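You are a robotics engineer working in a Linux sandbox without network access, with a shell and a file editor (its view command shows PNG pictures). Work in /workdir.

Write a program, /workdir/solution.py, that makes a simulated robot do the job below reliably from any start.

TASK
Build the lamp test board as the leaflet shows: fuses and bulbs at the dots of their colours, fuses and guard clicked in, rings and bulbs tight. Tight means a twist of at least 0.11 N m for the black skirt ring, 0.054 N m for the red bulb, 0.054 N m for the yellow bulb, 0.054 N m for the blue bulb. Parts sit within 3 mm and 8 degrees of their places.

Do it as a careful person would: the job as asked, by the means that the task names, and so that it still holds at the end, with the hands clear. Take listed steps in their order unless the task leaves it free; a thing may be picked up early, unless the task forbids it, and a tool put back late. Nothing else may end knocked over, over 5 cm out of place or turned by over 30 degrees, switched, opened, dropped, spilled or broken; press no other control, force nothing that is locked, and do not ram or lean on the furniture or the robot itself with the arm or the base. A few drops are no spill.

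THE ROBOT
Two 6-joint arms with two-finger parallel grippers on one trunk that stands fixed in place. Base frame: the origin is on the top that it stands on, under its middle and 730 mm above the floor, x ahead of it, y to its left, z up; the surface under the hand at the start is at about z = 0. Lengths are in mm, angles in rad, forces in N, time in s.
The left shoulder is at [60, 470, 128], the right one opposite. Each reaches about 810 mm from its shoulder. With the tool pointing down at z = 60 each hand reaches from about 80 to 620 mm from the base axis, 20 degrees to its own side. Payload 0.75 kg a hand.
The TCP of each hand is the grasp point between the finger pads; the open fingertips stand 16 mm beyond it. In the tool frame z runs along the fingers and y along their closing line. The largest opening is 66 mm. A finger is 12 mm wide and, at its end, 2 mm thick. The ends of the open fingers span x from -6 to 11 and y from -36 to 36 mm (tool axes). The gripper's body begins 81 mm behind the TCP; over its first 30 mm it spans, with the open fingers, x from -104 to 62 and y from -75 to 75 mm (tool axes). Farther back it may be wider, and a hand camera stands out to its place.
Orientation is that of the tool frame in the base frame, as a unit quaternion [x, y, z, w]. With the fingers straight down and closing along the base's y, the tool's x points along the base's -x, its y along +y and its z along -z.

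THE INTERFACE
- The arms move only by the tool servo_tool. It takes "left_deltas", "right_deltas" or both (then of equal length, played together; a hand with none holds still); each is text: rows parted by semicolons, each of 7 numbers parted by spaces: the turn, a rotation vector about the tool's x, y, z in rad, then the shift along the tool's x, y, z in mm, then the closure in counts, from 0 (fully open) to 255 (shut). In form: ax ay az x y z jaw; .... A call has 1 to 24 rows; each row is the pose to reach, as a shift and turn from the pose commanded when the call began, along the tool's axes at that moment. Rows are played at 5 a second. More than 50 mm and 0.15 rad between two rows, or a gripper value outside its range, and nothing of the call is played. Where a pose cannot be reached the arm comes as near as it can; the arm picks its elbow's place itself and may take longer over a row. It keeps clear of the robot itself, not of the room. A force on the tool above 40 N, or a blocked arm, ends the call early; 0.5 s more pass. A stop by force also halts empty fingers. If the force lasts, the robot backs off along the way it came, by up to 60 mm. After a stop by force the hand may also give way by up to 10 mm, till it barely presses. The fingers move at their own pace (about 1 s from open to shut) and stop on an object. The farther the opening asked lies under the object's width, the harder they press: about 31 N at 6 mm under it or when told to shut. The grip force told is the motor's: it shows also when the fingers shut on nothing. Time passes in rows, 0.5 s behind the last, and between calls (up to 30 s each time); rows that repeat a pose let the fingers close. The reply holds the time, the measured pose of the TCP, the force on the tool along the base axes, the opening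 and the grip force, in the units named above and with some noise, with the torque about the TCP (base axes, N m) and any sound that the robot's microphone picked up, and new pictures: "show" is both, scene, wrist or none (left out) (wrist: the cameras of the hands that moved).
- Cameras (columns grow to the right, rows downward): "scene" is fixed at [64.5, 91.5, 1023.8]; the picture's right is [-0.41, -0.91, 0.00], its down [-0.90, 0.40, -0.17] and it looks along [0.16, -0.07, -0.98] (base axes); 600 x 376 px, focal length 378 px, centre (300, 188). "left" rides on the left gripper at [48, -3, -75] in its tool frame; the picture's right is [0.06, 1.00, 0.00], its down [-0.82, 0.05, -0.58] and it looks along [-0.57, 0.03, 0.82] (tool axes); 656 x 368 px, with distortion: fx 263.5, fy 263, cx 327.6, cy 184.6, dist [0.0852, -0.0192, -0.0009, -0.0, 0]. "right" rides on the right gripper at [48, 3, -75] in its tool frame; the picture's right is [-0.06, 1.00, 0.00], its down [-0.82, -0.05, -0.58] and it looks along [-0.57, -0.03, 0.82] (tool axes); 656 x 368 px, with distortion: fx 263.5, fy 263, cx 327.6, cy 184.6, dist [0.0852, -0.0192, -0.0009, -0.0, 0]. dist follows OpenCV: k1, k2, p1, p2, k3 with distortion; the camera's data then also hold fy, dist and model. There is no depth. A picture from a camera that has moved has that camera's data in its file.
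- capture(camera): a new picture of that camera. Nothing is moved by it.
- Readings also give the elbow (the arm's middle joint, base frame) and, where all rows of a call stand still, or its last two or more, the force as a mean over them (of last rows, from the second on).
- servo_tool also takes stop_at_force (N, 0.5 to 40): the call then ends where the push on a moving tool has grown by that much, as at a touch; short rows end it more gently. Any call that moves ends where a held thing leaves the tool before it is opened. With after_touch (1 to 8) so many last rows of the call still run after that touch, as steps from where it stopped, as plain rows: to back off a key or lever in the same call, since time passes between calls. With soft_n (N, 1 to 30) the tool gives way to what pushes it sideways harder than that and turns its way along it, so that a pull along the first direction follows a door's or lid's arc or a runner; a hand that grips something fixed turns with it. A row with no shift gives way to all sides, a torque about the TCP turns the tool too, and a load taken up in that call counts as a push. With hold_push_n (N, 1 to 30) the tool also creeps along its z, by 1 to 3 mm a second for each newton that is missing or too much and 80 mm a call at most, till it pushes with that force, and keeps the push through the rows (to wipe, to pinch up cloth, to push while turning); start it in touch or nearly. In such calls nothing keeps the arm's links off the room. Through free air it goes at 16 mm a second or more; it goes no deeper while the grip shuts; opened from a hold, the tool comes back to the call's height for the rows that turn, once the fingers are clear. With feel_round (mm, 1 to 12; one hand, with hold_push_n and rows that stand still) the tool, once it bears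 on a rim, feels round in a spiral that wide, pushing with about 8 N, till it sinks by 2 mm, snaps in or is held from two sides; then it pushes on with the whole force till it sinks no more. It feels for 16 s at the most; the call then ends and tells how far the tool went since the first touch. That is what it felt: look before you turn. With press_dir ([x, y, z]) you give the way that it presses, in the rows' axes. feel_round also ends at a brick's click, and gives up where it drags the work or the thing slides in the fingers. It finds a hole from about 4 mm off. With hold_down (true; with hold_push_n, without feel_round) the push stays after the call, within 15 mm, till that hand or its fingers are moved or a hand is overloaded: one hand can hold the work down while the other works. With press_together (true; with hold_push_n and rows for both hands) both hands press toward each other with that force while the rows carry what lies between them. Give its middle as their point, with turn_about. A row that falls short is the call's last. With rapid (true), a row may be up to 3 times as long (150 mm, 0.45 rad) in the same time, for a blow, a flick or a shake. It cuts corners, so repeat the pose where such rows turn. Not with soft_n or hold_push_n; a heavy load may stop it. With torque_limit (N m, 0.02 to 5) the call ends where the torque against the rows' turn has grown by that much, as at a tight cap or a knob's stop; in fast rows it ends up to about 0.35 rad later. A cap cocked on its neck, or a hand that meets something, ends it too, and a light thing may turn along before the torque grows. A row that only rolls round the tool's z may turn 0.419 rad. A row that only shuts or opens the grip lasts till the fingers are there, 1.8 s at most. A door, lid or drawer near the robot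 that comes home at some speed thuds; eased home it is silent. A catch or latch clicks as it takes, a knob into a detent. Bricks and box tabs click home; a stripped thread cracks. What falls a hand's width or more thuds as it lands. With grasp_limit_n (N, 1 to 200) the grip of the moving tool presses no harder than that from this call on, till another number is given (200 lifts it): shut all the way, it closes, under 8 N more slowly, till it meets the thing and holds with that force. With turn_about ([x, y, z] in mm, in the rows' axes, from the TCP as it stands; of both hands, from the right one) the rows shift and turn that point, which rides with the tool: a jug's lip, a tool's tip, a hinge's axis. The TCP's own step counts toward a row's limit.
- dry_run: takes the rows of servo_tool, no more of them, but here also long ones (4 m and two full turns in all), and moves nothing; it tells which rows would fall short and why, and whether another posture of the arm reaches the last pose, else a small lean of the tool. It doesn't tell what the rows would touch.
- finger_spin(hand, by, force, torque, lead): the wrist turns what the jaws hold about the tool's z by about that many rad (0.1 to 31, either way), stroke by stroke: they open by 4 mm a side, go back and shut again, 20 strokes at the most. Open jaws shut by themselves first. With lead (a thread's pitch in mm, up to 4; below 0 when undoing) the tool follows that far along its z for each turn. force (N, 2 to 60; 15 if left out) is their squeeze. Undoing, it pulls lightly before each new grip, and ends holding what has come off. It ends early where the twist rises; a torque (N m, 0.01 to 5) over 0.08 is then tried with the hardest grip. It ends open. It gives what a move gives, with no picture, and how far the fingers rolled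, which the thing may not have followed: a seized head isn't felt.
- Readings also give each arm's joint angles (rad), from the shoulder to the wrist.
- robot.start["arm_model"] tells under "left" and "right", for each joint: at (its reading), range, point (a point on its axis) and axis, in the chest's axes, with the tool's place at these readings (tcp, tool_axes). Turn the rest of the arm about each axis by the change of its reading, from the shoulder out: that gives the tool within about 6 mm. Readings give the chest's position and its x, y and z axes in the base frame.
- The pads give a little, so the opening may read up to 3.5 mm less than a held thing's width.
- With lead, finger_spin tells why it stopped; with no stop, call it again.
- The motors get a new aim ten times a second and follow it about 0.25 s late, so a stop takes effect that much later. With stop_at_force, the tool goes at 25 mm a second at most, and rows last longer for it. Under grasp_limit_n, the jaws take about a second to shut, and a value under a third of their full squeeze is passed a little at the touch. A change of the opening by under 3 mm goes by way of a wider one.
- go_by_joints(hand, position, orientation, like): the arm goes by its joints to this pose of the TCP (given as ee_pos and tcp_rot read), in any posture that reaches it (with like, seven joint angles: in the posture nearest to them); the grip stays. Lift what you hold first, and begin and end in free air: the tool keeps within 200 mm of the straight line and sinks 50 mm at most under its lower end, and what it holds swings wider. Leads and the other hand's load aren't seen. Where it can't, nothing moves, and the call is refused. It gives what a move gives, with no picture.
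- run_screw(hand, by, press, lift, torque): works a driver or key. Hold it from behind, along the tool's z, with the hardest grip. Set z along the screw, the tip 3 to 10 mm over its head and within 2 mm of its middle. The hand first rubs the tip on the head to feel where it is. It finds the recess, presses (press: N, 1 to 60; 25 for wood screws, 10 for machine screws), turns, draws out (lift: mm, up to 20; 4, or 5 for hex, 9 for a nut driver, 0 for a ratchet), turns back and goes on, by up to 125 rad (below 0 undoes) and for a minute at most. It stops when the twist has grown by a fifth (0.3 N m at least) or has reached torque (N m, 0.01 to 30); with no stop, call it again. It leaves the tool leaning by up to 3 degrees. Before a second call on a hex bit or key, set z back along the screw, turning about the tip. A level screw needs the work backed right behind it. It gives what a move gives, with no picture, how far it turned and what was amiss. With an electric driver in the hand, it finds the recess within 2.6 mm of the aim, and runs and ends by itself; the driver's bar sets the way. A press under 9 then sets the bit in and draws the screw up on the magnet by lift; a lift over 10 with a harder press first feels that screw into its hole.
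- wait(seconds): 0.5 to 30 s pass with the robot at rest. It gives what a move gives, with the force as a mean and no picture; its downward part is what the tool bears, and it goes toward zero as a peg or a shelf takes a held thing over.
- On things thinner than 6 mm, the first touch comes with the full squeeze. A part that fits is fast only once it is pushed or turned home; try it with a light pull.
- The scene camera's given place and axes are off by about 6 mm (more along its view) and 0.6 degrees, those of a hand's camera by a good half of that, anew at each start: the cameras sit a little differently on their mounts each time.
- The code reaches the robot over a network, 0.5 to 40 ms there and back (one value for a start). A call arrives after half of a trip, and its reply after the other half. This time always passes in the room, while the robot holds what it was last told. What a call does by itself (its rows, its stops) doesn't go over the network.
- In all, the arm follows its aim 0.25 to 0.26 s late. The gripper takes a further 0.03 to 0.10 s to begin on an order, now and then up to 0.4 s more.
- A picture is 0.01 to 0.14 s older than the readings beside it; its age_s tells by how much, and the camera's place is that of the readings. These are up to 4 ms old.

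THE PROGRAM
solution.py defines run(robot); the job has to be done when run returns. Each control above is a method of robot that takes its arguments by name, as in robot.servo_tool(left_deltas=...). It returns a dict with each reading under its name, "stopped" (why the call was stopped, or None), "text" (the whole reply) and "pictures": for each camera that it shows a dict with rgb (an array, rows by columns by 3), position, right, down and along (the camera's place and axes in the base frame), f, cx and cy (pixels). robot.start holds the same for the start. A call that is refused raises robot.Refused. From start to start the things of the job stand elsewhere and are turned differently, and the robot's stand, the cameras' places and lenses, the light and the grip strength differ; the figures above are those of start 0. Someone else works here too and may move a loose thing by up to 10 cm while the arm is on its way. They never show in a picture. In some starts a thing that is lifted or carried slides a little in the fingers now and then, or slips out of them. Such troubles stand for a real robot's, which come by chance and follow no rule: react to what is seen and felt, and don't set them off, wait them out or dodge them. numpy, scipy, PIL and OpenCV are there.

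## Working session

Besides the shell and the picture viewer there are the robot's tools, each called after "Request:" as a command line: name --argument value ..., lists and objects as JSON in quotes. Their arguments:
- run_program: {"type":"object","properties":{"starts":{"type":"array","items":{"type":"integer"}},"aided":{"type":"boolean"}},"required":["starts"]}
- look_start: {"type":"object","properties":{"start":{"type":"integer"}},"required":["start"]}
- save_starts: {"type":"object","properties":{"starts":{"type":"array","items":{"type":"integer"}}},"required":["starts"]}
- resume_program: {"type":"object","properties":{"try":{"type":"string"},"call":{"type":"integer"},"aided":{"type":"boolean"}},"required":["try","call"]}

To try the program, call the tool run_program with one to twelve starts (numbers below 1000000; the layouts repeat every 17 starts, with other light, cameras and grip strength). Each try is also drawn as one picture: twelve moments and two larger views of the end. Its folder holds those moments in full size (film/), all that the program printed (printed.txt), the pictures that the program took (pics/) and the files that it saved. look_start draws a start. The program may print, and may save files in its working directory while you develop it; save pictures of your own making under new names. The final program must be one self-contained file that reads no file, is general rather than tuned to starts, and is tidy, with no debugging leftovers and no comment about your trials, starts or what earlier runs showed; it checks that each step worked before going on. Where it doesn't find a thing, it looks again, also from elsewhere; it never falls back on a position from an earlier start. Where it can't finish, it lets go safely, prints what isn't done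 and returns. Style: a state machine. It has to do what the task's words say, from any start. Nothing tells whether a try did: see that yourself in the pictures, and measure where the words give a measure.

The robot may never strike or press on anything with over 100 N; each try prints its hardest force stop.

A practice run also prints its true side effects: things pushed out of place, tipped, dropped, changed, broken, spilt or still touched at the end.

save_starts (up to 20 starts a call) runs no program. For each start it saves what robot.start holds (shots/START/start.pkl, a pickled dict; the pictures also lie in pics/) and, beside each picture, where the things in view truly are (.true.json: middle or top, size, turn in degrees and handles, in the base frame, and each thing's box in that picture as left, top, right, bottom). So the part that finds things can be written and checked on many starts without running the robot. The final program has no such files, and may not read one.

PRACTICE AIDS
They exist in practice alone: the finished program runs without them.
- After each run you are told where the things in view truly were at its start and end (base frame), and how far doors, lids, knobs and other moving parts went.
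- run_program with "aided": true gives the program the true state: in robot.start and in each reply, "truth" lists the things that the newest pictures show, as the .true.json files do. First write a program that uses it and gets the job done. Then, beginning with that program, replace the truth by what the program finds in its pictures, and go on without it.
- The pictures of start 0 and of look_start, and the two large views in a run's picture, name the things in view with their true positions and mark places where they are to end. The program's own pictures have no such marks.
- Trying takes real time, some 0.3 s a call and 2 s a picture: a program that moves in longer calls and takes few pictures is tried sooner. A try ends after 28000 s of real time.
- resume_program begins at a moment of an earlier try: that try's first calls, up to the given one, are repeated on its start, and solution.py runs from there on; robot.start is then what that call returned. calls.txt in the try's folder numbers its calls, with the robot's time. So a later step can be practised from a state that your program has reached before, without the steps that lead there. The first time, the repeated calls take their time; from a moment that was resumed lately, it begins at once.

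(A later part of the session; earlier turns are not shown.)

View /workdir/tmp/a.png

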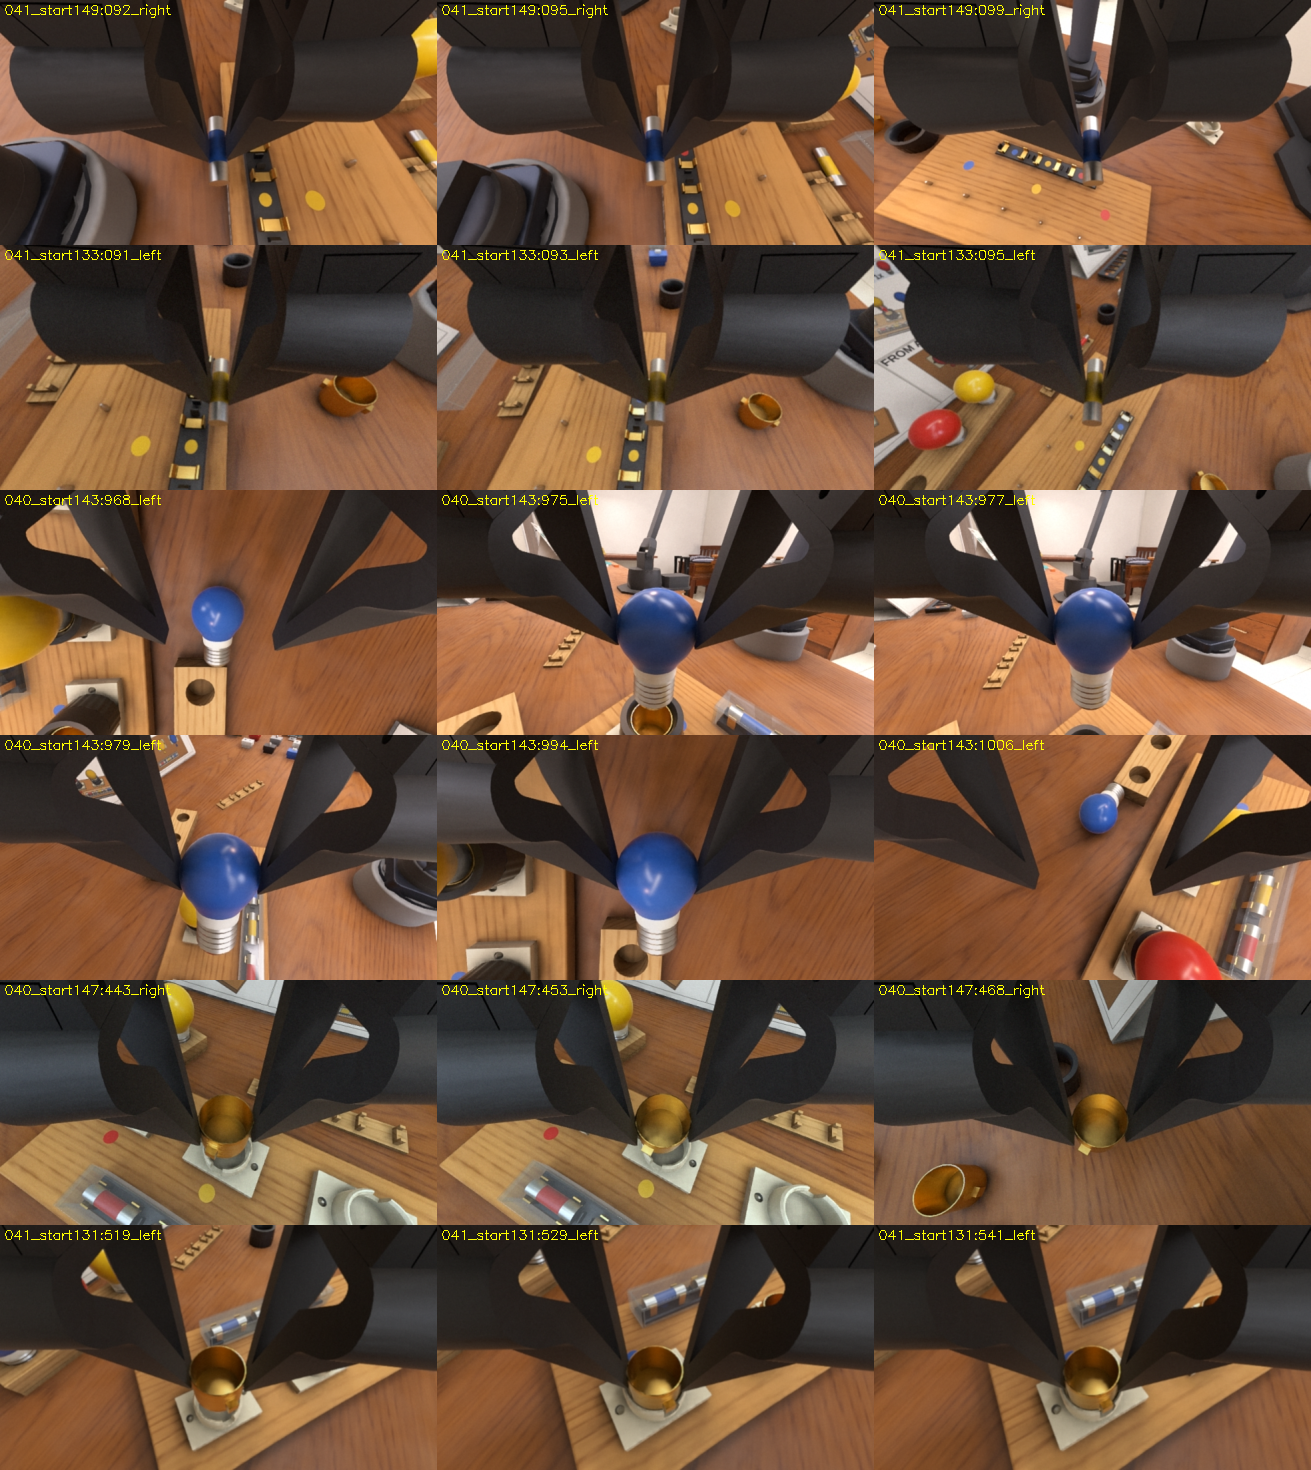

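```bash
cd /workdir && rm -f tmp/a.png && cmp solution.py runs/041_start134/solution.py && cmp solution.py runs/040_start137/solution.py && echo identical; ls runs/040_start137/film | tail -4; python3 - <<'E'
import cv2,glob,numpy as np
ims=[]
for d in sorted(glob.glob('runs/04[01]_*')):
    f=sorted(glob.glob(d+'/film/*.png')+glob.glob(d+'/film/*.jpg'))[-1]; im=cv2.imread(f); h,w=im.shape[:2]
    im=cv2.resize(im,(360,int(360*h/w)),interpolation=cv2.INTER_AREA); cv2.putText(im,d[9:],(4,16),0,.55,(0,255,255),2); ims.append(im)
print(f,h,w)
while len(ims)%4: ims.append(ims[0]*0)
cv2.imwrite('tmp/a.png',np.vstack([np.hstack(ims[i:i+4]) for i in range(0,len(ims),4)]))
E
```

```text
identical
08_700s.png
09_861s.png
10_1010s.png
11_1144s.png
runs/041_start153/film/11_1225s.png 400 640
```

View /workdir/tmp/a.png

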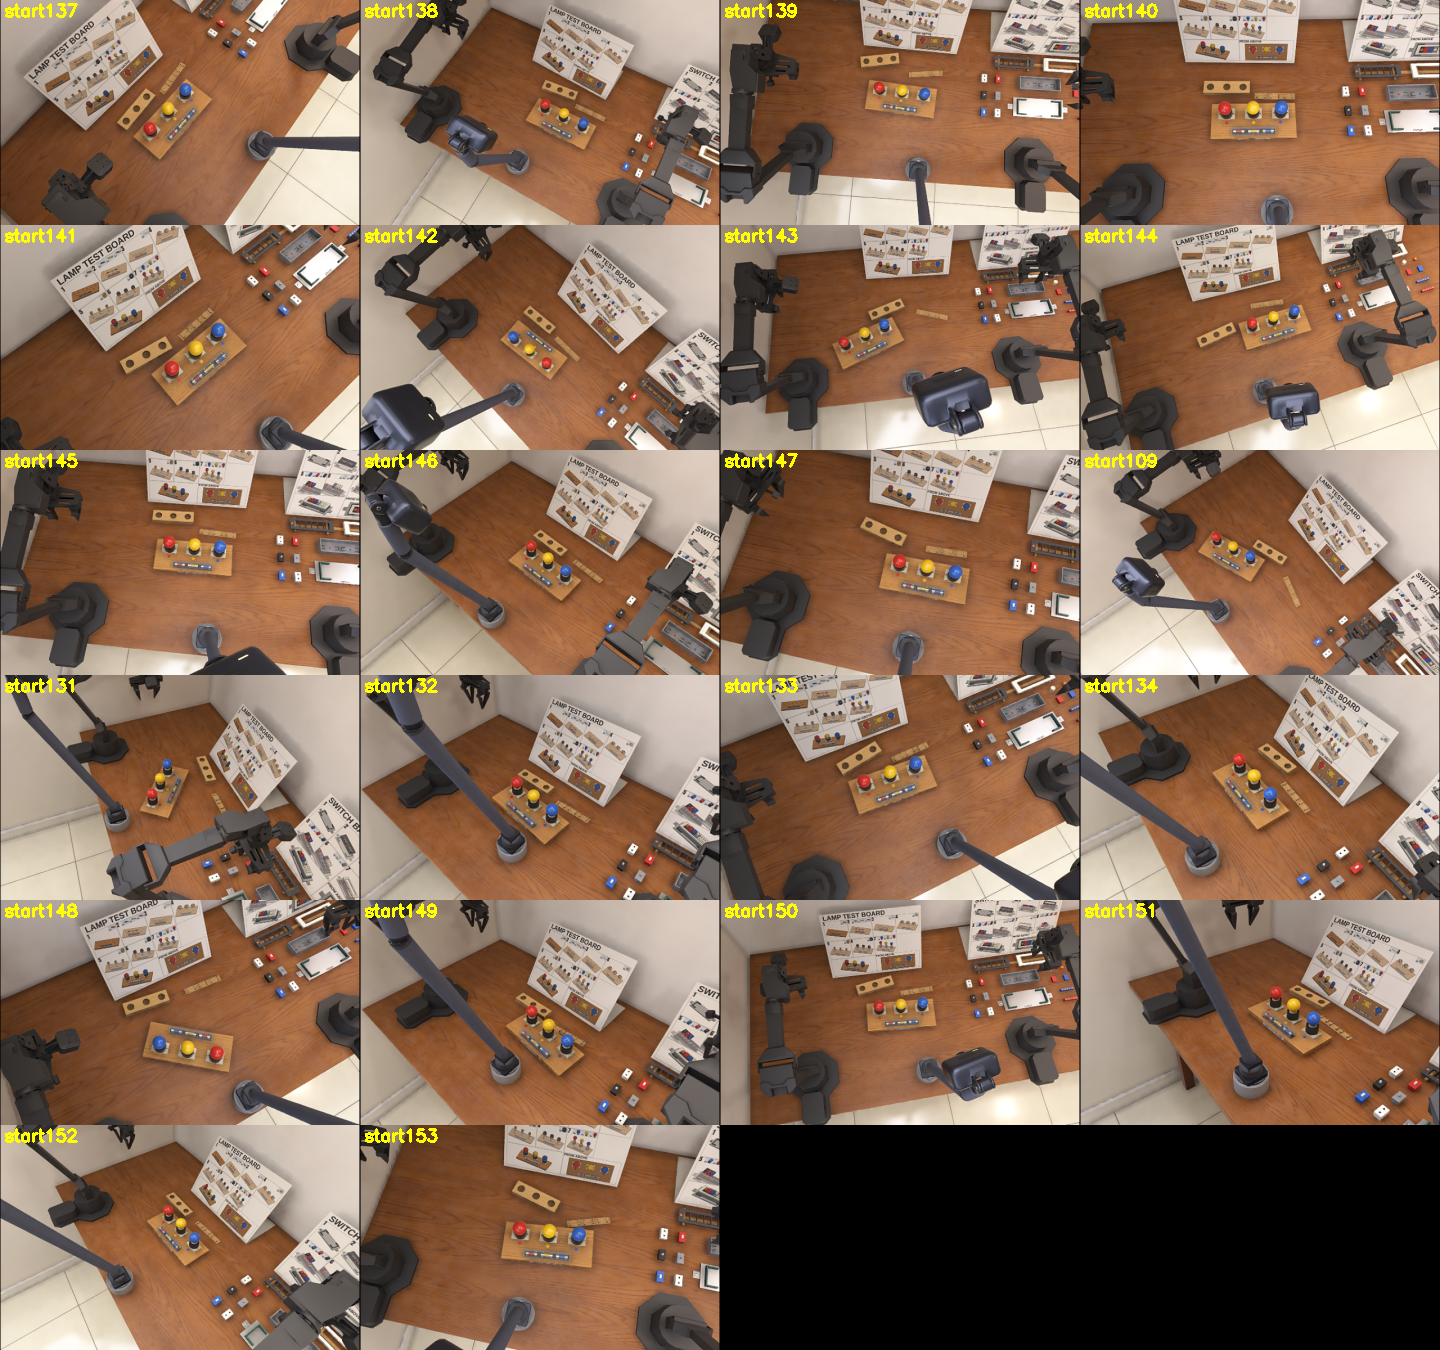

